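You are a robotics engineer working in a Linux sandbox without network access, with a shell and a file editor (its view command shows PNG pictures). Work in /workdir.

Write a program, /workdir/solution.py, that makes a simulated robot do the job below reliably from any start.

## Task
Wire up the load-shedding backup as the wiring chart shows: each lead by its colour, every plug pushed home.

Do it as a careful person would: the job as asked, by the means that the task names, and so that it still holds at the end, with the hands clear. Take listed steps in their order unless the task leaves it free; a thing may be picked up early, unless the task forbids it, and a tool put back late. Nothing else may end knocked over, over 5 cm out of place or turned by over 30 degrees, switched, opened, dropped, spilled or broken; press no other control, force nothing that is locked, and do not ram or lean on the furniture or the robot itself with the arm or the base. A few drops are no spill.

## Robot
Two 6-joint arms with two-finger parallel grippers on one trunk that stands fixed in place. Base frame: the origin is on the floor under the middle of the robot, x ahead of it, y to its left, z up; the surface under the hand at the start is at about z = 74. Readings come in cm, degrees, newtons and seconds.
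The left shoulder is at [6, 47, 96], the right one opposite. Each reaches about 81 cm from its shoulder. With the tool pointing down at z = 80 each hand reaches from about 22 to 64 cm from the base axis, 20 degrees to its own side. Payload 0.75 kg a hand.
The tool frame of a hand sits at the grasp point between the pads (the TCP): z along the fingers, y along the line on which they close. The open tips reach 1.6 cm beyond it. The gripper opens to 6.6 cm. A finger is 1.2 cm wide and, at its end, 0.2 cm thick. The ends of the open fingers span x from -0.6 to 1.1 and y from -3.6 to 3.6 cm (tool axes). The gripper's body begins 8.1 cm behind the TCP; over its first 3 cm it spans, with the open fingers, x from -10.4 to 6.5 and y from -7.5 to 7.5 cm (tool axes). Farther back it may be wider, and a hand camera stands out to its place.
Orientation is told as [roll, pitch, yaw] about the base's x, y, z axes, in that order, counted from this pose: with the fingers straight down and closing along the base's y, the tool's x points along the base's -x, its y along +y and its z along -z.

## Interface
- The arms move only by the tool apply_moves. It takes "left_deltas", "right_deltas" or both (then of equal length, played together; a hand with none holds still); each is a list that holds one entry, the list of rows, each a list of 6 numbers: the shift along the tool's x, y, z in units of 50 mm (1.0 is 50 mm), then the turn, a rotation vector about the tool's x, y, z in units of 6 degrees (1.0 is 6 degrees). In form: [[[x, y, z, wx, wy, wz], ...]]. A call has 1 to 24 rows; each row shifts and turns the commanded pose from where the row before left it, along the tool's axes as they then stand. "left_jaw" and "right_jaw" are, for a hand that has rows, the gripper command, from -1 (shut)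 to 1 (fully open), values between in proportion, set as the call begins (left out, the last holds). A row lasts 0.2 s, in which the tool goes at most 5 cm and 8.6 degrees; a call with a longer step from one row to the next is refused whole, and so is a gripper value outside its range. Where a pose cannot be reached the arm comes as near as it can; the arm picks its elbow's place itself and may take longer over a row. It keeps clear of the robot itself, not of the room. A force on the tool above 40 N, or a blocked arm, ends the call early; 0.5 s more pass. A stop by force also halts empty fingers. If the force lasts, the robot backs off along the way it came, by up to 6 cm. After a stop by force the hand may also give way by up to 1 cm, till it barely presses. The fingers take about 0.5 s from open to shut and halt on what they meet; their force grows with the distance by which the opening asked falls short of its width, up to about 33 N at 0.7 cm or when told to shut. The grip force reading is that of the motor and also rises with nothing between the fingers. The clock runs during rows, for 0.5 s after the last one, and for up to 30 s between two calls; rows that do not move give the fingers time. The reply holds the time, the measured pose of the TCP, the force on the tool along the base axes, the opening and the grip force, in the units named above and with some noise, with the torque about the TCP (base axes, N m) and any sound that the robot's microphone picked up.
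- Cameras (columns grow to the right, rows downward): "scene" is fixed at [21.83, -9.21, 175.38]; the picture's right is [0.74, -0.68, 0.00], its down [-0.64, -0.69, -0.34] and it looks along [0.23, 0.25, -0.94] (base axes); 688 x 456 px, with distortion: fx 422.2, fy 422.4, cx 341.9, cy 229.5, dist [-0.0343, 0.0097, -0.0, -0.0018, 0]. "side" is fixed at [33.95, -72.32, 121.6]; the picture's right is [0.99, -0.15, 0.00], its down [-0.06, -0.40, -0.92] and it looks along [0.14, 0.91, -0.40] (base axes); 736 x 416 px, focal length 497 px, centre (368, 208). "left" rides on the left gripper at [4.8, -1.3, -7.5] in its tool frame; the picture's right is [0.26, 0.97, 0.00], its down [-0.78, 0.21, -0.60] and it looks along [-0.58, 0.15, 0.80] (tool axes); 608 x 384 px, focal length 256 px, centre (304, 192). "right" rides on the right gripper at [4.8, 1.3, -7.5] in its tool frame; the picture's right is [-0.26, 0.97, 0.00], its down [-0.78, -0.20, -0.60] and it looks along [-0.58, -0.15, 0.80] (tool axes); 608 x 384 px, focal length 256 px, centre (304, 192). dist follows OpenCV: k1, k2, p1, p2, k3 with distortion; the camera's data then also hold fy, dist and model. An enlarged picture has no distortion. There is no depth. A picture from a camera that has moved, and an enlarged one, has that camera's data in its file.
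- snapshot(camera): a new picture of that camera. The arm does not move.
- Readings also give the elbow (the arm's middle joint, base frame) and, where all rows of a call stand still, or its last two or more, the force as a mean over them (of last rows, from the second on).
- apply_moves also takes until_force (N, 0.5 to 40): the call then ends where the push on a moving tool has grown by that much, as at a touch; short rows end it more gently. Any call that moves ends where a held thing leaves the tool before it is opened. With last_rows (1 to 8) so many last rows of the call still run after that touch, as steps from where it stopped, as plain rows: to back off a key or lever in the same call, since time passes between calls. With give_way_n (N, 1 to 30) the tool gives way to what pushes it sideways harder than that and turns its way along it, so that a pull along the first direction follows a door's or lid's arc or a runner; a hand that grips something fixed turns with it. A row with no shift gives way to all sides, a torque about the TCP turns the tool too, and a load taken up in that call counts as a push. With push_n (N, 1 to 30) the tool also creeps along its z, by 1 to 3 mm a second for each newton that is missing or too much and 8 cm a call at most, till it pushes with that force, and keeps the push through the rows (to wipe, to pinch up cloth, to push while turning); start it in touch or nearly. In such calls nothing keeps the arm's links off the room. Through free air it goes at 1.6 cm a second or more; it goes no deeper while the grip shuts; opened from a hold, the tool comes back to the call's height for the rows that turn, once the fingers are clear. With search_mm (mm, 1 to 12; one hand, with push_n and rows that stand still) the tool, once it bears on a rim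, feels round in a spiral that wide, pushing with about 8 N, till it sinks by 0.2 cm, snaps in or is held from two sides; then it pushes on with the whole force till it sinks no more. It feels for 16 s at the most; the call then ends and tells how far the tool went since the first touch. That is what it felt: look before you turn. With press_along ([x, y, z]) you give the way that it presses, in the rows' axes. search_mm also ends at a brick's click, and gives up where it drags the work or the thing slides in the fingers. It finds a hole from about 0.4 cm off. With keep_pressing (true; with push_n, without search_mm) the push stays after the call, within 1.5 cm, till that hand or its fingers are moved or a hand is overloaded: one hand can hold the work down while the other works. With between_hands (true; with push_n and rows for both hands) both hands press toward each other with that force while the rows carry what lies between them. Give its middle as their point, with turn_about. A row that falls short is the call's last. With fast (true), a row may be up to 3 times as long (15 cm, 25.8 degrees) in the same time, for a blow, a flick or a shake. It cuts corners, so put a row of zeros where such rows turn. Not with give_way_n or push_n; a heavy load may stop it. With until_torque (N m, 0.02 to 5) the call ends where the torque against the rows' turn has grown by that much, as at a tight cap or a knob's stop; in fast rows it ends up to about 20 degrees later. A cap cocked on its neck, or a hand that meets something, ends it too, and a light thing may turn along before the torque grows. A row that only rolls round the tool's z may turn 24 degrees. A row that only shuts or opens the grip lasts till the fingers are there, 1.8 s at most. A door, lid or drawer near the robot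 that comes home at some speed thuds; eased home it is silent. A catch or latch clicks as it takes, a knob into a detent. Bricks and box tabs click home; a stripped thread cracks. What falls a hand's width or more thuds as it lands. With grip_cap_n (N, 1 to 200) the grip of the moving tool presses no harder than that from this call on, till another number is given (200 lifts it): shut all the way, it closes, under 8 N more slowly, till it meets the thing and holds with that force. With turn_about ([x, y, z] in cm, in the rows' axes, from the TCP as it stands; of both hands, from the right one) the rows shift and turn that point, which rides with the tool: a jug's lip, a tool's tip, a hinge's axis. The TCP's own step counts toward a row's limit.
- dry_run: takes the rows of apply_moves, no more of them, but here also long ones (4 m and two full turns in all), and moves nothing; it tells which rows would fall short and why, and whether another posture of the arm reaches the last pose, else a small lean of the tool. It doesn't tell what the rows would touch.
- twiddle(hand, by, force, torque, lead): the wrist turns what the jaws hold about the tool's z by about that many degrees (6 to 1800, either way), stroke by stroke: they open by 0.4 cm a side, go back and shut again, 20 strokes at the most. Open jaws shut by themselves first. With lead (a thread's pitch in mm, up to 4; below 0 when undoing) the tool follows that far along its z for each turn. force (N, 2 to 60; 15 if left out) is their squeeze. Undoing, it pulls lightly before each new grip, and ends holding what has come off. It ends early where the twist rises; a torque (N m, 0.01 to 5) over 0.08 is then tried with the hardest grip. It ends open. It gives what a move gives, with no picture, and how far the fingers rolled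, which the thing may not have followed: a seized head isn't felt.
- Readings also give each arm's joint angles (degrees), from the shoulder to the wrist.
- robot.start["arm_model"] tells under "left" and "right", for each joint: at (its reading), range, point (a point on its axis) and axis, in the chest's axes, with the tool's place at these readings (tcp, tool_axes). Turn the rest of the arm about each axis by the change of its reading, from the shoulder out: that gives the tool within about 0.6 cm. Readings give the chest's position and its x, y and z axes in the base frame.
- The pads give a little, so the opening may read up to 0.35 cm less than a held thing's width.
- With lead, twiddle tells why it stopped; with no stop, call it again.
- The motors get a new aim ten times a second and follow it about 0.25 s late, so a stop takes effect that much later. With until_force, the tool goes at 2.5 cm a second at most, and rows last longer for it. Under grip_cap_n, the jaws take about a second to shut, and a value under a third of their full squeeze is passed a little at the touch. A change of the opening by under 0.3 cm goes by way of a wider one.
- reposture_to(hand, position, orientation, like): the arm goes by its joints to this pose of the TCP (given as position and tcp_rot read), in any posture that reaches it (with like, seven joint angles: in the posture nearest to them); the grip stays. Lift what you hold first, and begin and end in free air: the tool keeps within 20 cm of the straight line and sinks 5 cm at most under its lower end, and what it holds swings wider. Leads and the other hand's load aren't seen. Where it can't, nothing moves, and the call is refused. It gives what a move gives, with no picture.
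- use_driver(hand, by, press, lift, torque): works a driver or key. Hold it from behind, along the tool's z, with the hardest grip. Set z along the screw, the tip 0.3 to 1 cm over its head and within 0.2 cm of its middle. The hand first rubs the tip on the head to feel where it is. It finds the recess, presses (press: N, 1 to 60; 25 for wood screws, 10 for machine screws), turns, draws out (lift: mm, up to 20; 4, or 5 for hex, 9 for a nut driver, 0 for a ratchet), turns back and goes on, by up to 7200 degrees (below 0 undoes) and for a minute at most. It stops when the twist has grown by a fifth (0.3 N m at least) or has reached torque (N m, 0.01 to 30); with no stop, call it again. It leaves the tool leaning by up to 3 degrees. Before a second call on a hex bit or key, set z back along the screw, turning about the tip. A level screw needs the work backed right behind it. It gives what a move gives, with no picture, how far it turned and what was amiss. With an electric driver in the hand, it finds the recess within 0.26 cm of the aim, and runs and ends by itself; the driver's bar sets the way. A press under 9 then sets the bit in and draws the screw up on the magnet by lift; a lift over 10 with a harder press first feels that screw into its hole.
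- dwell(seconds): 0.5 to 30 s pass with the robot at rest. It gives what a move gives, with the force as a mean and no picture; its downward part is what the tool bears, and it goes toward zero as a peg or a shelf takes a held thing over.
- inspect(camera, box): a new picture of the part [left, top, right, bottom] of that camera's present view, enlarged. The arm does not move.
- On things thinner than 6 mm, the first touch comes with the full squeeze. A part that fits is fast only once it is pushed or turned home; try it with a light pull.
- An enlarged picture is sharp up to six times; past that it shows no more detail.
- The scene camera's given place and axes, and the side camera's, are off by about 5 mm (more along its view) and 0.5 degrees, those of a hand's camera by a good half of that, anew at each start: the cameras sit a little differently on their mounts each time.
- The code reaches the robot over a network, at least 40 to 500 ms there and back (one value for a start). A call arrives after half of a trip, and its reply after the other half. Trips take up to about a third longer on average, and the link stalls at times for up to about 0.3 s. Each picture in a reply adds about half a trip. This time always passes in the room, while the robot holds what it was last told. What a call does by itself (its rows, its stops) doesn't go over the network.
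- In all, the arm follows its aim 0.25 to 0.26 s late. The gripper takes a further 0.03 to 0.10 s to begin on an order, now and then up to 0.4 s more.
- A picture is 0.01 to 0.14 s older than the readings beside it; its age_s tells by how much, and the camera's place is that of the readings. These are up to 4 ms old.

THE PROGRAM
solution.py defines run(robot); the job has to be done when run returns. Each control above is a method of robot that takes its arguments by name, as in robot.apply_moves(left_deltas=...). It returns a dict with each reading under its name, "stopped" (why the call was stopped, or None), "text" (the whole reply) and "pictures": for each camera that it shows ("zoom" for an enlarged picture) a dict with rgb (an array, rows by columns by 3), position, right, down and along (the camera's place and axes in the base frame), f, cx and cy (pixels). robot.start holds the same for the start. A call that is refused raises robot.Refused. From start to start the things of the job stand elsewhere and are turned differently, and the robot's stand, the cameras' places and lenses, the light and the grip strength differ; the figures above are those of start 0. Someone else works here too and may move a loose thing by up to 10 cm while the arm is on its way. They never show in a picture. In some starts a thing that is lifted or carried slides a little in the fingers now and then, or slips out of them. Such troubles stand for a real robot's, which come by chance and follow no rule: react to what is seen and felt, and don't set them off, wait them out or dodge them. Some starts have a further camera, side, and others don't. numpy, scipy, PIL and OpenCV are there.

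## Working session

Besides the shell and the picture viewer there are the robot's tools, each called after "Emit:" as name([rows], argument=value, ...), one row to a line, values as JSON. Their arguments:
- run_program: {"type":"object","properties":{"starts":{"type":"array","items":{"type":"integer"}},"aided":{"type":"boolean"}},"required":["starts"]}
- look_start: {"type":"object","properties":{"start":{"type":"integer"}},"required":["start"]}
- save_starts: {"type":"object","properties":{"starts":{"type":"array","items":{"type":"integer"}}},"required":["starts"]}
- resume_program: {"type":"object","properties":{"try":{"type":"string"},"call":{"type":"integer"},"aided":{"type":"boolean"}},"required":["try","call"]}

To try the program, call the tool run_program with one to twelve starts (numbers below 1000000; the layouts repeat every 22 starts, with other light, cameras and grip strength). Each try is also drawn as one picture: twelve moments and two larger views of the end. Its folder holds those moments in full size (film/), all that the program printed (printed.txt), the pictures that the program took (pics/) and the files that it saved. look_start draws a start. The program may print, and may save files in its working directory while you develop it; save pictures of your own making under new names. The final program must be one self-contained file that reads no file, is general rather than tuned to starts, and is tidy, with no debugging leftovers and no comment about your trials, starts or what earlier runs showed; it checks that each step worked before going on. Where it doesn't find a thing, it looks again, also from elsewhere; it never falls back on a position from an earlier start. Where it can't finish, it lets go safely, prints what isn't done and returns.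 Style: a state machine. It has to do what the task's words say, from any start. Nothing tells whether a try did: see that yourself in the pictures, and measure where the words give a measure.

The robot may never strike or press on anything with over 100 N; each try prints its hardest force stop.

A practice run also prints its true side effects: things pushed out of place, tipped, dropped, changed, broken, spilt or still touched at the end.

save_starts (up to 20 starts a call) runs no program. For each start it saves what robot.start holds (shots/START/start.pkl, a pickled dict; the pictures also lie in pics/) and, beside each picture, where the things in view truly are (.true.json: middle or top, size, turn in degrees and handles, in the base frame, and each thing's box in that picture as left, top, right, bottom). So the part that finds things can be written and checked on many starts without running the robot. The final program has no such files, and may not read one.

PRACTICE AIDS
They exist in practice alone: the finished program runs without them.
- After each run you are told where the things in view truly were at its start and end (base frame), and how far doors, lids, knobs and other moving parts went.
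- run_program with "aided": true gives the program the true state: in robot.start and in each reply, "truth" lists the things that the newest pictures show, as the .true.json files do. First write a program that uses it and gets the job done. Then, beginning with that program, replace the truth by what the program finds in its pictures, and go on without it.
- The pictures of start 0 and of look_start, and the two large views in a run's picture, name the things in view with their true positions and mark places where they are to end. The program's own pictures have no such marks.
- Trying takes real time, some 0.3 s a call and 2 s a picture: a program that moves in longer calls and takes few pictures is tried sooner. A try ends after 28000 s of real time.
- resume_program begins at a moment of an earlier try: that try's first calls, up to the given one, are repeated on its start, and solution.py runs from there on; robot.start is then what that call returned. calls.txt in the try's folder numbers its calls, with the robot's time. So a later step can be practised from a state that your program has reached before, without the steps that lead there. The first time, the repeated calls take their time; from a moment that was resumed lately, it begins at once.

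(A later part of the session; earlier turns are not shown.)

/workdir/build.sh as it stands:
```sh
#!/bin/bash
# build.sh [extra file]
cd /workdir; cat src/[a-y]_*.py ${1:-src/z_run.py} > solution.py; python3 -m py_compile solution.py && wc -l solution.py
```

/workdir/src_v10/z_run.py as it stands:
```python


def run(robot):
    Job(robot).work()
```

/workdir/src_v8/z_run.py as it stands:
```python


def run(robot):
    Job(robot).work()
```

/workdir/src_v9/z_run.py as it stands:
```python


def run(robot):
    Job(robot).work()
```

```bash
cd /workdir && cat runs/037_start153/trace.txt | cut -c1-220 | sed -n 15,125p
```

```text
   close s1.00 [-0.07 -0.00 -0.06] [-0.6 -0.2 0.1] pic 56
== red -> ROUTER 12 V at [-9.8 5.2] h -30 t 233.3 call 146 cord 25 bends [146, -137] under  pic 62
 pick left -24 at [-9.9 5.2 0.3] h -30 sc 1.00   pic 63
   close s1.00 [-0.08 -0.04 0.07] [0.3 -0.2 -0.2] pic 64
   bear n55 [-0.04 -0.11 -0.12] pic 65
   hold s0.88 [0.03 -0.01 -0.05] pitch -2 nose [-3.42 0.39 0.00] [-23.2 -2.3 0.4] pic 66
   bear n34 [-0.00 0.01 -0.03] pic 67
   hold s0.85 [0.03 -0.01 -0.05] pitch -2 nose [-1.26 -0.17 0.05] [-24.1 -0.2 -0.2] pic 68
   rolled -24
   press (20, 6) from [-0.12 -0.02 -0.05] went [1.19 -0.07 -0.23] SNAP 4s q45 [-2.3 35. ]  
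   gap ROUTER 12 V 0.02 n53 s1.00 pic 70
== red -> BATTERY 12 V at [-5.4 12.5] h 45 t 283.1 call 181 cord 24 bends [83] under  pic 73
 pick left -28 at [-5.3 12.7 0.2] h 45 sc 1.00   pic 74
   close s1.00 [-0.34 0.03 0.11] [0.6 -0.1 -0.1] pic 75
   bear n47 [0.06 0.17 -0.13] pic 76
   hold s0.86 [0.03 -0.00 0.03] pitch -1 nose [-3.74 -0.11 0.70] [-0.7 -1.9 0.3] pic 77
   bear n19 [0.01 -0.02 0.06] pic 78
   hold s0.89 [-0.01 -0.01 0.03] pitch -1 nose [-1.22 -0.12 0.02] [0.1 0.3 -0.2] pic 79
   press (20, 6) from [-0.21 0.03 -0.06] went [1.18 -0.03 -0.01] SNAP 4s q45 [-35.5  26.9]  
   gap BATTERY 12 V 0.08 n59 s1.00 pic 81
== yellow -> FIBRE LAN at [-8.2 -28.0] h -11 t 334.7 call 216 cord 25 bends [153, -141] under  pic 84
 pick right -8 at [-8.4 -28.1 0.6] h -12 sc 1.00  SHIFT to [-11.2 -13.5] h -25 pic 88
   close s1.00 [-0.01 0.04 0.07] [0.7 0.2 -0.1] pic 89
== yellow -> FIBRE LAN at [-12.1 -13.7] h 7 t 373.8 call 239 cord 25 bends [143, 0] under  pic 92
 pick left -28 at [-12.3 -13.8 0.6] h 6 sc 1.00   pic 93
   close s1.00 [-0.13 -0.01 0.17] [0.3 1.9 0.2] pic 94
   bear n33 [-0.02 0.03 -0.08] pic 95
   hold s0.98 [0.04 -0.00 -0.08] pitch 1 nose [-3.73 0.16 0.23] [-0.1 0.7 -0.2] pic 96
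   bear n8 [0.04 -0.03 0.02] pic 97
   hold s1.00 [0.03 -0.01 -0.08] pitch 1 nose [-1.29 -0.19 0.04] [-0.1 -0.0 -0.4] pic 98
   press (20, 6) from [-0.06 -0.03 0.05] went [1.28 -0.03 -0.03] SNAP 5s q45 [-29.8  47.1]  
   gap FIBRE LAN -0.02 n55 s1.00 pic 100
== yellow -> ROUTER WAN at [-12.3 -30.5] h -65 t 428.5 call 275 cord 23 bends [-65] under  pic 103
 pick right -28 at [-12.2 -30.6 0.6] h -64 sc 0.99   pic 104
   close s1.00 [-0.04 -0.04 0.09] [0.7 0.5 -0.3] pic 105
   bear n41 [-0.04 -0.01 -0.18] pic 106
   hold s1.00 [-0.23 -0.02 0.11] pitch 1 nose [-4.05 -0.18 0.70] [0.5 1.2 -0.6] pic 107
   bear n19 [0.01 -0.03 0.01] pic 108
   hold s1.00 [-0.23 -0.02 0.12] pitch 1 nose [-1.25 0.21 0.02] [0.3 -0.3 0.4] pic 109
   press (20, 6) from [-0.17 0.05 -0.00] went [1.39 -0.05 0.08] SNAP 4s q45 [-30.   43.2]  
   gap ROUTER WAN 0.06 n42 s1.00 pic 111
== blue -> FIBRE 9 V at [-9.8 27.6] h -5 t 481.3 call 310 cord 25 bends [148, -153] under  pic 114
 pick left -16 at [-9.7 27.6 0.2] h -5 sc 1.00   pic 115
   close s1.00 [-0.15 -0.00 0.06] [0.1 0.4 -0.3] pic 116
   bear n39 [0.04 -0.01 -0.12] pic 117
   hold s0.90 [-0.12 -0.01 -0.04] pitch -1 nose [-3.79 -0.06 0.37] [-0.4 -1.3 -0.5] pic 118
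   bear n11 [0.02 -0.03 0.09] pic 119
   hold s1.00 [-0.14 -0.03 -0.01] pitch -1 nose [-1.30 -0.07 0.18] [-0.1 -0.0 -0.3] pic 120
   press (20, 6) from [-0.11 -0.02 0.02] went [1.04 -0.02 -0.06] SNAP 4s q45 [-13.   50.7]  
   gap FIBRE 9 V -0.07 n39 s1.00 pic 122
== blue -> BATTERY 9 V at [-10.8 31.3] h 64 t 532.9 call 343 cord 17 bends [11] under  pic 125
 pick left -28 at [-10.8 31.5 0.3] h 63 sc 1.00   pic 126
   close s1.00 [-0.16 0.13 0.09] [-0.3 0.5 0.3] pic 127
   bear n38 [0.03 0.15 -0.15] pic 128
   hold s0.81 [-0.09 -0.01 0.02] pitch -1 nose [-3.81 -0.07 0.60] [-0.7 -1.5 -0.0] pic 129
   bear n16 [-0.07 -0.00 0.05] pic 130
   hold s0.81 [-0.12 -0.01 0.03] pitch -1 nose [-1.28 0.06 0.03] [-0.0 -0.0 -0.4] pic 131
   press (20, 6) from [-0.19 -0.02 0.03] went [1.04 -0.01 -0.10] SNAP 4s q45 [-36.5  21.6]  
   gap BATTERY 9 V -0.01 n35 s1.00 pic 133
== green -> ROUTER LAN at [-9.8 -42.8] h -1 t 584.9 call 379 cord 25 bends [159, -125] under  pic 136
 pick right -16 at [-9.4 -42.8 0.4] h -1 sc 1.00   pic 137
   close s1.00 [-0.07 -0.01 -0.06] [-0.2 -0.5 -0.7] pic 138
   bear n33 [-0.04 0.03 -0.10] pic 139
   hold s1.00 [-0.17 -0.04 0.04] pitch -2 nose [-3.61 0.11 0.61] [0.4 -1.9 -1.2] pic 140
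   bear n15 [-0.06 0.02 0.08] pic 141
   hold s1.00 [-0.19 -0.05 0.05] pitch -1 nose [-1.35 -0.01 0.11] [-0.1 0.9 -0.3] pic 142
   press (20, 6) from [-0.15 0.02 -0.03] went [1.45 0.04 0.01] SNAP 7s q45 [-9.5 47.9]  
   gap ROUTER LAN 0.00 n30 s1.00 pic 144
== green -> PHONE LAN at [-8.9 -48.4] h -51 t 636.5 call 411 cord 21 bends [-63] under  pic 147
 pick right -28 at [-8.7 -48.5 0.4] h -51 sc 0.99   pic 148
   close s0.99 [0.07 0.01 -0.20] [-1.3 -1.6 0.2] pic 149
   bear n24 [0.04 -0.01 0.01] pic 150
   hold s0.96 [-0.06 -0.05 0.01] pitch -1 nose [-3.82 -0.10 0.75] [0.4 -1.2 -0.3] pic 151
   bear n10 [0.01 0.01 0.03] pic 152
   hold s0.96 [-0.12 -0.03 0.03] pitch 0 nose [-1.40 0.16 0.06] [0.3 0.8 0.2] pic 153
   press (20, 6) from [-0.30 -0.02 -0.04] went [1.63 0.04 -0.01] SNAP 5s q45 [-38.7  22.8]  
   gap PHONE LAN 0.02 n18 s0.99 pic 155
== white -> BATTERY USB at [-9.6 42.9] h 0 t 688.4 call 446 cord 25 bends [123, -162] under  pic 158
 pick left -8 at [-9.6 43.0 0.6] h -0 sc 1.00  SHIFT to [-8.2 36.3] h -25 pic 159
   close s1.00 [0.02 0.04 0.09] [-0.1 -0.1 -0.1] pic 160
== white -> BATTERY USB at [-9.4 36.6] h -24 t 721.6 call 465 cord 25 bends [121, -124] under  pic 163
 pick left -16 at [-9.4 36.8 0.5] h -24 sc 0.95   pic 164
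   close s0.84 [-0.11 0.01 0.13] [-0.1 0.8 -0.2] pic 165
   bear n27 [-0.03 0.01 -0.10] pic 166
   hold s1.00 [-0.09 0.00 -0.12] pitch -0 nose [-3.70 0.09 -0.02] [0.1 0.1 0.1] pic 167
   bear n19 [-0.05 -0.03 0.10] pic 168
   hold s1.00 [-0.11 -0.00 -0.12] pitch 0 nose [-1.29 -0.08 0.09] [-0.1 0.3 0.0] pic 169
   press (20, 6) from [-0.14 0.04 -0.03] went [0.96 -0.04 0.06] SNAP 4s q45 [-9.8 29.3]  
   gap BATTERY USB 0.12 n29 s0.98 pic 171
== white -> LAMP USB at [-8.2 49.2] h 49 t 773.4 call 497 cord 22 bends [72] under  pic 174
 pick left -20 at [-8.1 49.7 0.4] h 49 sc 1.00   pic 175
   close s0.97 [-0.02 -0.02 0.03] [-0.0 0.8 0.0] pic 176
   bear n21 [-0.02 -0.02 0.00] pic 177
   hold s0.70 [-0.06 0.01 -0.07] pitch 0 nose [-3.66 -0.20 0.21] [-0.6 -0.3 -0.1] pic 178
   bear n7 [0.03 -0.04 0.06] pic 179
   hold s0.68 [-0.14 0.01 -0.13] pitch 3 nose [-1.36 -0.06 -0.03] [-0.2 3.1 0.1] pic 180
   press (20, 6) from [-0.58 -0.09 -0.30] went [1.22 0.11 0.04] SNAP 5s q45 [-2.3 16.5]  
   gap LAMP USB -0.13 n17 s0.89 pic 182
-- check t 819.1 pic 182
   gap LAMP USB -0.02 n16 s0.85 pic 184
   gap BATTERY USB 0.18 n22 s0.90 pic 186
   gap BATTERY 9 V -0.03 n22 s1.00 pic 187
   gap BATTERY 12 V 0.04 n22 s1.00 pic 188
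   gap FIBRE 9 V -0.12 n34 s1.00 pic 190
   gap FIBRE LAN 0.01 n34 s1.00 pic 191
   gap ROUTER 12 V 0.08 n33 s1.00 pic 193
   gap ROUTER WAN 0.07 n33 s1.00 pic 194
   gap ROUTER LAN -0.01 n33 s1.00 pic 195
   gap PHONE LAN -0.02 n21 s1.00 pic 197
-- finish t 837.3 pic 197
END t 840.1 pics 197 cpu 86 home 10
```

```bash
cd /workdir && ./build.sh && python3 tmp/unused.py; grep -n -E "hooks|open\(|import os|pickle" solution.py; md5sum solution.py
```

```text
1957 solution.py
never read: ['_', 'run']
long []
[]
268f7186fd7982f2b20fd4dda0f3a4d0  solution.py
```

```bash
cd /workdir && cat src/c_panel.py src/d_plug.py
```

```text
# ---------------------------------------------------------------------------- the device fronts

def likeness(image, patch, floor):
    """The patch's correlation at each place of the image; areas flatter than floor count less."""
    patch = patch - patch.mean()
    image = image - image.mean()
    ones = np.ones_like(patch)
    total, squares = (cv2.matchTemplate(part, ones, cv2.TM_CCORR) for part in (image, image ** 2))
    energy = np.maximum(squares - total ** 2 / patch.size, patch.size * floor ** 2)
    return cv2.matchTemplate(image, patch, cv2.TM_CCORR) / np.sqrt(energy * (patch ** 2).sum())


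class Fronts:
    """A drawing of the row's fronts, matched to pictures to find where their camera was.

    The row's frame has the base's axes and its origin on the table under the fibre box's front.
    """
    SCALE = 24
    LEFT, RIGHT, TOP, BOTTOM = 44.0, -43.0, 8.5, -1.5

    def __init__(self):
        self.large, self.small = [], []
        self._fine = 4 * self.SCALE
        size = int((self.TOP - self.BOTTOM) * self._fine), int((self.LEFT - self.RIGHT) * self._fine)
        self._sheet = np.full(size, 110, np.uint8)
        for name, device in DEVICES.items():
            self._draw_box(device.y, FEET + device.height / 2, device.width, device.height, device.grey)
            ink = 200 if device.grey < 120 else 25
            height = device.letter_height
            self._draw_word(name, device.y, NAME_HEIGHT - height / 2, height, ink)
            for label, y, kind in device.sockets:
                self._draw_word(label, device.y + y, SOCKET_HEIGHT + 1.03, 0.865, ink)
                self._draw_socket(device.y + y, kind)
        self.sheet = self._shrunk(self._sheet, 4)

    @staticmethod
    def _shrunk(image, times):
        return cv2.resize(image.astype(np.float32), None, fx=1 / times, fy=1 / times,
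                          interpolation=cv2.INTER_AREA)

    def _window(self, y, z, width, height, scale):
        top, left = (self.TOP - z - height / 2) * scale, (self.LEFT - y - width / 2) * scale
        return (slice(round(top), round(top + height * scale)),
                slice(round(left), round(left + width * scale)))

    def _draw_box(self, y, z, width, height, grey):
        self._sheet[self._window(y, z, width, height, self._fine)] = grey

    def _draw_socket(self, y, kind):
        z = SOCKET_HEIGHT
        width, height = HOLES[kind]
        self._draw_box(y, z, *BEZEL, 162)
        if kind == "barrel":
            middle = (np.array([self.LEFT - y, self.TOP - z]) * self._fine - 0.5) * 16
            cv2.circle(self._sheet, tuple(middle.round().astype(int).tolist()),
                       round(width * 8 * self._fine), 15, -1, shift=4)
        else:
            self._draw_box(y, z, width, height, 15)
        self.large.append((y, z + 0.45, 2.9, 3.0))
        self.small.append((y, z, width + 0.5, height + 0.5))
        for side in (-0.5, 0.5):
            for level in (-0.5, 0.5):
                self.small.append((y + side * (BEZEL[0] - 0.1), z + level * (BEZEL[1] - 0.2), 0.7, 0.6))
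                if kind != "barrel":
                    self.small.append((y + side * width, z + level * height, 0.6, 0.55))

    def _draw_word(self, word, y, foot, height, ink):
        unit = height / 69
        pitches = [(LETTERS[sign][0] + KERNING.get(word[k:k + 2], 0)) * unit
                   for k, sign in enumerate(word)]
        band = self._window(y, foot + height / 2, 1, height, self._fine)[0]
        pen = y + sum(pitches) / 2
        self.large.append((y, foot + height / 2, sum(pitches) + 0.4, height + 0.35))
        for sign, pitch in zip(word, pitches):
            for stroke in filter(None, LETTERS[sign][1].split("|")):
                points = np.array([point.split(",") for point in stroke.split()], float) * unit
                pixels = np.c_[self.LEFT - pen + points[:, 0], self.TOP - foot - points[:, 1]]
                pixels = (pixels * self._fine - [0.5, 0.5 + band.start]) * 16
                cv2.polylines(self._sheet[band], [pixels.round().astype(np.int32)], False, ink,
                              round(13 * unit * self._fine), shift=4)
            if sign not in " I":
                self.small.append((pen - pitch / 2, foot + height / 2, pitch + 0.1, height + 0.25))
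            pen -= pitch

    def _flattened(self, view, pose, scale, margin=0.0):
        """The picture as it would look head-on, were its camera at this pose in the row's frame."""
        y = self.LEFT + margin - (np.arange((self.LEFT - self.RIGHT + 2 * margin) * scale) + 0.5) / scale
        z = self.TOP + margin - (np.arange((self.TOP - self.BOTTOM + 2 * margin) * scale) + 0.5) / scale
        plane = np.stack(np.broadcast_arrays(0.0, y[None], z[:, None]), axis=-1)
        grey = cv2.cvtColor(view.rgb, cv2.COLOR_RGB2GRAY).astype(np.float32)
        finer = view.f / np.linalg.norm(pose.p[[0, 2]] - [0, SOCKET_HEIGHT]) / scale
        if finer > 1.3:
            grey = cv2.GaussianBlur(grey, (0, 0), 0.4 * finer)
        return view.sample(grey, view.project(plane, pose))

    def _matches(self, view, pose, patches, reach, least):
        """Pairs of a point on the fronts and the pixel where its surroundings were recognised."""
        scale, pad = self.SCALE, round(reach * self.SCALE) + 1
        flat = cv2.GaussianBlur(self._flattened(view, pose, scale, pad / scale), (0, 0), 0.8)
        coarser = scale * np.linalg.norm(pose.p[[0, 2]] - [0, SOCKET_HEIGHT]) / view.f
        sheet = cv2.GaussianBlur(self.sheet, (0, 0), np.hypot(0.9, 0.9 * coarser))
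        points, found = [], []
        for y, z, width, height in patches:
            corners = [[0, y - width / 2, z - height / 2], [0, y + width / 2, z + height / 2]]
            if not view.inside(view.project(corners, pose)).all():
                continue
            rows, columns = self._window(y, z, width, height, scale)
            around = flat[rows.start:rows.stop + 2 * pad, columns.start:columns.stop + 2 * pad]
            score = likeness(around, sheet[rows, columns], 4)
            r, c = np.unravel_index(score.argmax(), score.shape)
            if score[r, c] < least or not (0 < r < 2 * pad and 0 < c < 2 * pad):
                continue
            peak = [k + (a - b) / (2 * (a + b - 2 * score[r, c]) - 1e-9) for k, a, b in
                    ((c, score[r, c - 1], score[r, c + 1]), (r, score[r - 1, c], score[r + 1, c]))]
            points.append([0, y, z])
            found.append([0, y - (peak[0] - pad) / scale, z - (peak[1] - pad) / scale])
        return np.reshape(points, (-1, 3)), view.project(np.reshape(found, (-1, 3)), pose)

    def fit(self, view, pose, prior, spread, reaches):
        """From a guess: the camera's pose in the row's frame, its covariance, the features that agree."""
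        result = prior, spread, 0
        for reach in reaches:
            patches, least = (self.large, 0.62) if reach > 0.7 else (self.small, 0.86)
            points, pixels = self._matches(view, pose, patches, reach, least)
            if len(points) < 2:
                continue
            per_cm = view.f / ((points - pose.p) @ pose.R[:, 2])
            noise = np.hypot(0.3, per_cm * (0.06 if reach > 0.7 else 0.012))[:, None]

            def misses(trial):
                return (view.project(points, trial) - pixels) / noise

            pose, covariance = solve_pose(pose, prior, spread, misses)
            agreeing = int((np.linalg.norm(misses(pose), axis=1) < 2.5).sum())
            result = pose, covariance, agreeing if reach <= 0.7 else 0
        return result

    def shows_hole(self, view, socket):
        """Whether the socket's empty hole is seen."""
        y, kind = SOCKETS[socket]
        patch = y, SOCKET_HEIGHT, HOLES[kind][0] + 0.5, HOLES[kind][1] + 0.5
        return len(self._matches(view, view.pose, [patch], 0.35, 0.8)[0]) > 0

    def search(self, view):
        """The camera's pose in the row's frame, knowing only its height and rough direction."""
        scale, margin, guesses = 6, 14.0, []
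        sheet = cv2.GaussianBlur(self._shrunk(self.sheet, self.SCALE // scale), (0, 0), 0.6)
        for distance in np.geomspace(14, 52, 24):
            pose = Pose(view.pose.R, [-distance, *view.pose.p[1:]])
            flat = self._flattened(view, pose, scale, margin)[9 * scale:-9 * scale]
            for device in DEVICES.values():
                if len(device.sockets) < 2:
                    continue
                rows, columns = self._window(device.y, 3.3, device.width - 2, 5.4, scale)
                score = likeness(flat, sheet[rows, columns], 12)
                r, c = np.unravel_index(score.argmax(), score.shape)
                lower = (r - rows.start) / scale + 9 - margin
                tilt = (np.arctan2(pose.p[2] - 3 + lower, distance)
                        - np.arctan2(pose.p[2] - 3, distance))
                shift = (c - columns.start) / scale - margin
                guesses.append((score[r, c], pose.nudged(np.array([0, shift, 0, 0, -tilt, 0]))))
        guesses.sort(key=lambda guess: -guess[0])
        fits = [self.fit(view, pose, pose, spread_of([4, 4, 1], 4), (1.4, 1.0, 0.4, 0.2))
                for _, pose in guesses[:4]]
        return max(fits, key=lambda fit: fit[2])


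# ---------------------------------------------------------------------------- the plugs

class Shape:
    """A plug. Its frame sits in the middle of the body's front: x along the nose, z up."""
    BOOT = 1.0
    CORD = 0.22

    def __init__(self, kind, width, height, length, nose, rounding=0.14, boot=(0.405, 0.27)):
        self.kind, self.width, self.height = kind, width, height
        self.length, self.nose = length, nose
        if kind == "barrel":
            self.body = np.vstack([self._ring(x, width / 2 - inset) for x, inset in (
                (0, rounding), (-rounding, 0), (rounding - length, 0), (-length, rounding))])
        else:
            signs = np.array(np.meshgrid(*[[-1, 1]] * 3)).reshape(3, -1).T
            bulge = np.array(np.meshgrid(*[[0, 1]] * 3)).reshape(3, -1).T[1:]
            bulge = rounding * bulge / np.linalg.norm(bulge, axis=1, keepdims=True)
            corner = np.array([length, width, height]) / 2 - rounding
            self.body = (signs[:, None] * (corner + bulge)).reshape(-1, 3) - [length / 2, 0, 0]
        end = -length - self.BOOT
        self.boot = np.vstack([self._ring(-length, boot[0]), self._ring(end, boot[1])])
        self.cord = np.vstack([self._ring(end, self.CORD), self._ring(end - 1.5, self.CORD)])
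        self.middle, self.tail = np.array([-length / 2, 0, 0]), np.array([end, 0, 0])

    @staticmethod
    def _ring(x, radius):
        angles = np.radians(np.arange(0, 360, 20))
        return np.c_[np.full(len(angles), x), radius * np.cos(angles), radius * np.sin(angles)]

    def lying(self, middle, heading, tilt=0.0):
        """The pose in which the plug lies on the table with its body's middle over this point."""
        R = euler(tilt, 0, heading)
        return Pose(R, np.r_[middle[:2], -(self.body @ R[2]).min()] - R @ self.middle)

    def grasp(self, pitch, behind=0.8):
        """The hand's pose in the plug's frame: fingertips just off the table, behind the front."""
        R = tool_at(np.zeros(3), pitch).R
        corners = np.array([[TIP_FRONT, 0, TIP_REACH], [TIP_BACK, 0, TIP_REACH]]) @ R.T
        return Pose(R, [-behind - corners[:, 0].max(), 0, 0.06 - self.height / 2 - corners[:, 2].min()])


SHAPES = {shape.kind: shape for shape in (
    Shape("network", 1.5, 1.3, 2.8, 1.2), Shape("barrel", 1.2, 1.2, 2.8, 0.8, 0.04),
    Shape("usb-a", 1.7, 1.0, 2.8, 0.8), Shape("usb-c", 1.4, 0.9, 2.8, 0.6))}


def tints(rgb):
    """Redness, blueness and brightness on logarithmic scales, so that shade shifts only the last."""
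    logs = np.log(np.asarray(rgb, np.float32) + 12)
    return np.stack([logs[..., 0] - logs[..., 1], logs[..., 2] - logs[..., 1], logs.mean(-1)], -1)


class Outline:
    """Fits the outline of a plug to a picture, leaving out the pixels of a mask of things in front."""

    def __init__(self, view, shape, hidden):
        self.view, self.shape, self.open = view, shape, 1 - hidden

    def _hull(self, part, pose):
        pixels = self.view.project(pose(part)).astype(np.float32)
        order = cv2.convexHull(pixels, returnPoints=False).ravel()
        return part[order], pixels[order]

    def drawn(self, pose, parts):
        return np.max([self.view.silhouette(pose(part)) for part in parts], axis=0)

    def _per_cm(self, pose):
        return self.view.f / max((pose(self.shape.middle) - self.view.pose.p) @ self.view.pose.R[:, 2], 1)

    def overlap(self, pose, mask):
        """How well the plug at this pose covers the mask's pixels near it, from 0 to 1."""
        shape = self.shape
        radius = min(round(2.8 * self._per_cm(pose)), 400)
        corner = self.view.project(pose(shape.middle)).round().astype(int) - radius
        low = np.maximum(corner, 0)
        high = np.minimum(corner + 2 * radius + 1, mask.shape[::-1])
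        if (high - low < radius).any():
            return 0.0
        plug, near = np.zeros((2, *(high - low)[::-1]), np.uint8)
        for part in (shape.body, shape.boot, shape.cord):
            pixels = np.clip(self._hull(part, pose)[1] - low, -2000, 2000)
            cv2.fillConvexPoly(plug, (pixels * 8).round().astype(np.int32), 1, shift=3)
        cv2.circle(near, tuple((corner + radius - low).tolist()), radius, 1, -1)
        near &= self.open[low[1]:high[1], low[0]:high[0]]
        seen = mask[low[1]:high[1], low[0]:high[0]]
        return np.count_nonzero(plug & seen & near) / max(np.count_nonzero((plug | seen) & near), 1)

    def climb(self, pose, mask, steps):
        """Nudge the plug by the given steps, then by halves of them, while its overlap grows."""
        centre = Pose(np.eye(3), self.shape.middle)
        best = self.overlap(pose, mask)
        for size in (1, 1, 1, 0.5, 0.5):
            for step in (*steps, *-np.array(steps)):
                trial = (pose @ centre).nudged(size * np.array(step)) @ centre.inverse()
                score = self.overlap(trial, mask)
                if score > best:
                    best, pose = score, trial
        return pose

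    def _rim(self, pose):
        """Points of the plug that lie on its outline, with the outline's normals in the picture."""
        shape, per_cm = self.shape, self._per_cm(pose)
        parts = [self._hull(part, pose) for part in (shape.body, shape.boot, shape.cord)]
        points, normals = [], []
        for k, (corners, pixels) in enumerate(parts[:2]):
            sides = np.roll(pixels, -1, axis=0) - pixels
            lengths = np.linalg.norm(sides, axis=1) + 1e-6
            ends = np.cumsum(lengths)
            for along in np.arange(0, ends[-1], 0.1 * per_cm):
                i = np.searchsorted(ends, along)
                share = 1 - (ends[i] - along) / lengths[i]
                pixel = tuple(float(v) for v in pixels[i] + share * sides[i])
                if all(cv2.pointPolygonTest(other, pixel, True) < -0.1 * per_cm
                       for j, (_, other) in enumerate(parts) if j != k):
                    points.append(corners[i] + share * (corners[(i + 1) % len(corners)] - corners[i]))
                    normals.append(np.array([sides[i, 1], -sides[i, 0]]) / lengths[i])
        return np.reshape(points, (-1, 3)), np.reshape(normals, (-1, 2))

    def _belonging(self, pose, doubt):
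        """For each pixel, from 1 if its colour is seen only on the plug to -1 if only around it."""
        shape, per_cm = self.shape, self._per_cm(pose)
        plug = self.drawn(pose, (shape.body, shape.boot))
        depth = cv2.distanceTransform(plug, cv2.DIST_L2, 3) / per_cm
        gap = cv2.distanceTransform(1 - (plug | self.drawn(pose, [shape.cord])), cv2.DIST_L2, 3) / per_cm
        colours = tints(cv2.GaussianBlur(self.view.rgb, (0, 0), 0.8))
        bins = np.clip((colours - [-2.4, -2.4, 2.4]) / [0.05, 0.05, 0.16], 0, [95, 95, 20]).astype(int)
        index = np.ravel_multi_index(np.moveaxis(bins, -1, 0), (96, 96, 21))
        shares = []
        for region in ((depth > 0.8 * doubt) & (self.open > 0), (gap > doubt) & (gap < 1.0)):
            counts = np.bincount(index[region], minlength=96 * 96 * 21).reshape(96, 96, 21)
            counts = (counts / max(region.sum(), 1)).astype(np.float32)
            shares.append(ndimage.gaussian_filter(counts, 0.8)
                          + 0.2 * ndimage.gaussian_filter(counts, (4, 4, 2)))
        return ((shares[0] - shares[1]) / (shares[0] + shares[1] + 1e-7)).ravel()[index]

    def _edges(self, pose, belonging, reach):
        """Where the plug's colour ends near each point of the outline, and how clearly."""
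        view, per_cm = self.view, self._per_cm(pose)
        points, normals = self._rim(pose)
        pixels = view.project(pose(points))
        shown = view.sample(self.open, pixels[None], 1)[0] > 0
        points, normals, pixels = points[shown], normals[shown], pixels[shown]
        if not shown.any():
            return points, normals, pixels, 0
        width = max(2, round(0.1 * per_cm))
        span = max(2, round(reach * per_cm)) + width
        steps = np.arange(-span, span + 1)
        lines = pixels[:, None] + normals[:, None] * steps[:, None]
        beside = normals[:, None, ::-1] * [1, -1] * 0.03 * per_cm
        inner, colour = (np.mean([view.sample(image, lines + k * beside) for k in (-1, 0, 1)], axis=0)
                         for image in (belonging, view.rgb.astype(np.float32)))
        kernel = np.r_[np.ones(width), 0, -np.ones(width)] / (2 * width)
        fall = ndimage.correlate1d(inner, kernel, axis=1)
        fall[:, :width] = fall[:, -width:] = 0
        best = (fall * (1 - 0.3 * (steps / span) ** 2)).argmax(1)
        change = np.linalg.norm(ndimage.gaussian_filter1d(colour, 0.8, axis=1, order=1), axis=2)
        weight = change ** 3 * (np.abs(steps - steps[best, None]) <= max(2, width / 2)) + 1e-9
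        found = pixels + normals * ((weight * steps).sum(1) / weight.sum(1))[:, None]
        clear = (fall[np.arange(len(best)), best] > 0.45) & view.inside(found, 3)
        return points[clear], normals[clear], found[clear], len(points)

    def fit(self, pose, prior, spread, reaches=(0.3, 0.2, 0.1)):
        """The plug's pose and the share of its outline that the picture bears out."""
        support = 0.0
        for reach in reaches:
            points, normals, found, total = self._edges(pose, self._belonging(pose, reach), reach)
            if len(points) < 12:
                return pose, 0.0
            noise = np.hypot(0.5, 0.02 * self._per_cm(pose))

            def misses(trial):
                return ((self.view.project(trial(points)) - found) * normals).sum(1)[:, None] / noise

            pose = solve_pose(pose, prior, spread, misses, 3)[0]
            support = (np.abs(misses(pose)) < 2).sum() / total
        return pose, support

    def best_fit(self, pose, spread, steps):
        """As fit, but where the pose is not borne out, also from the poses a given step away."""
        best = self.fit(pose, pose, spread)
        for step in steps:
            if best[1] > 0.8:
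                break
            start = pose.nudged(np.kron(np.eye(2), pose.R) @ step)
            trial = self.fit(start, start, spread)
            best = trial if trial[1] > best[1] + 0.08 else best
        return best

    def tilted_fit(self, *poses):
        """As fit, for a plug near one of the poses that a twist in its cord may have tilted by any angle."""
        shape, spread = self.shape, spread_of([0.5, 0.5, 0.25], [12, 4, 8], euler(0, 0, poses[0].heading))
        starts = [shape.lying(pose(shape.middle), pose.heading, tilt)
                  for pose in poses for tilt in range(-60, 91, 30)]
        return max((self.fit(start, start, spread) for start in starts), key=lambda fit: fit[1])
```

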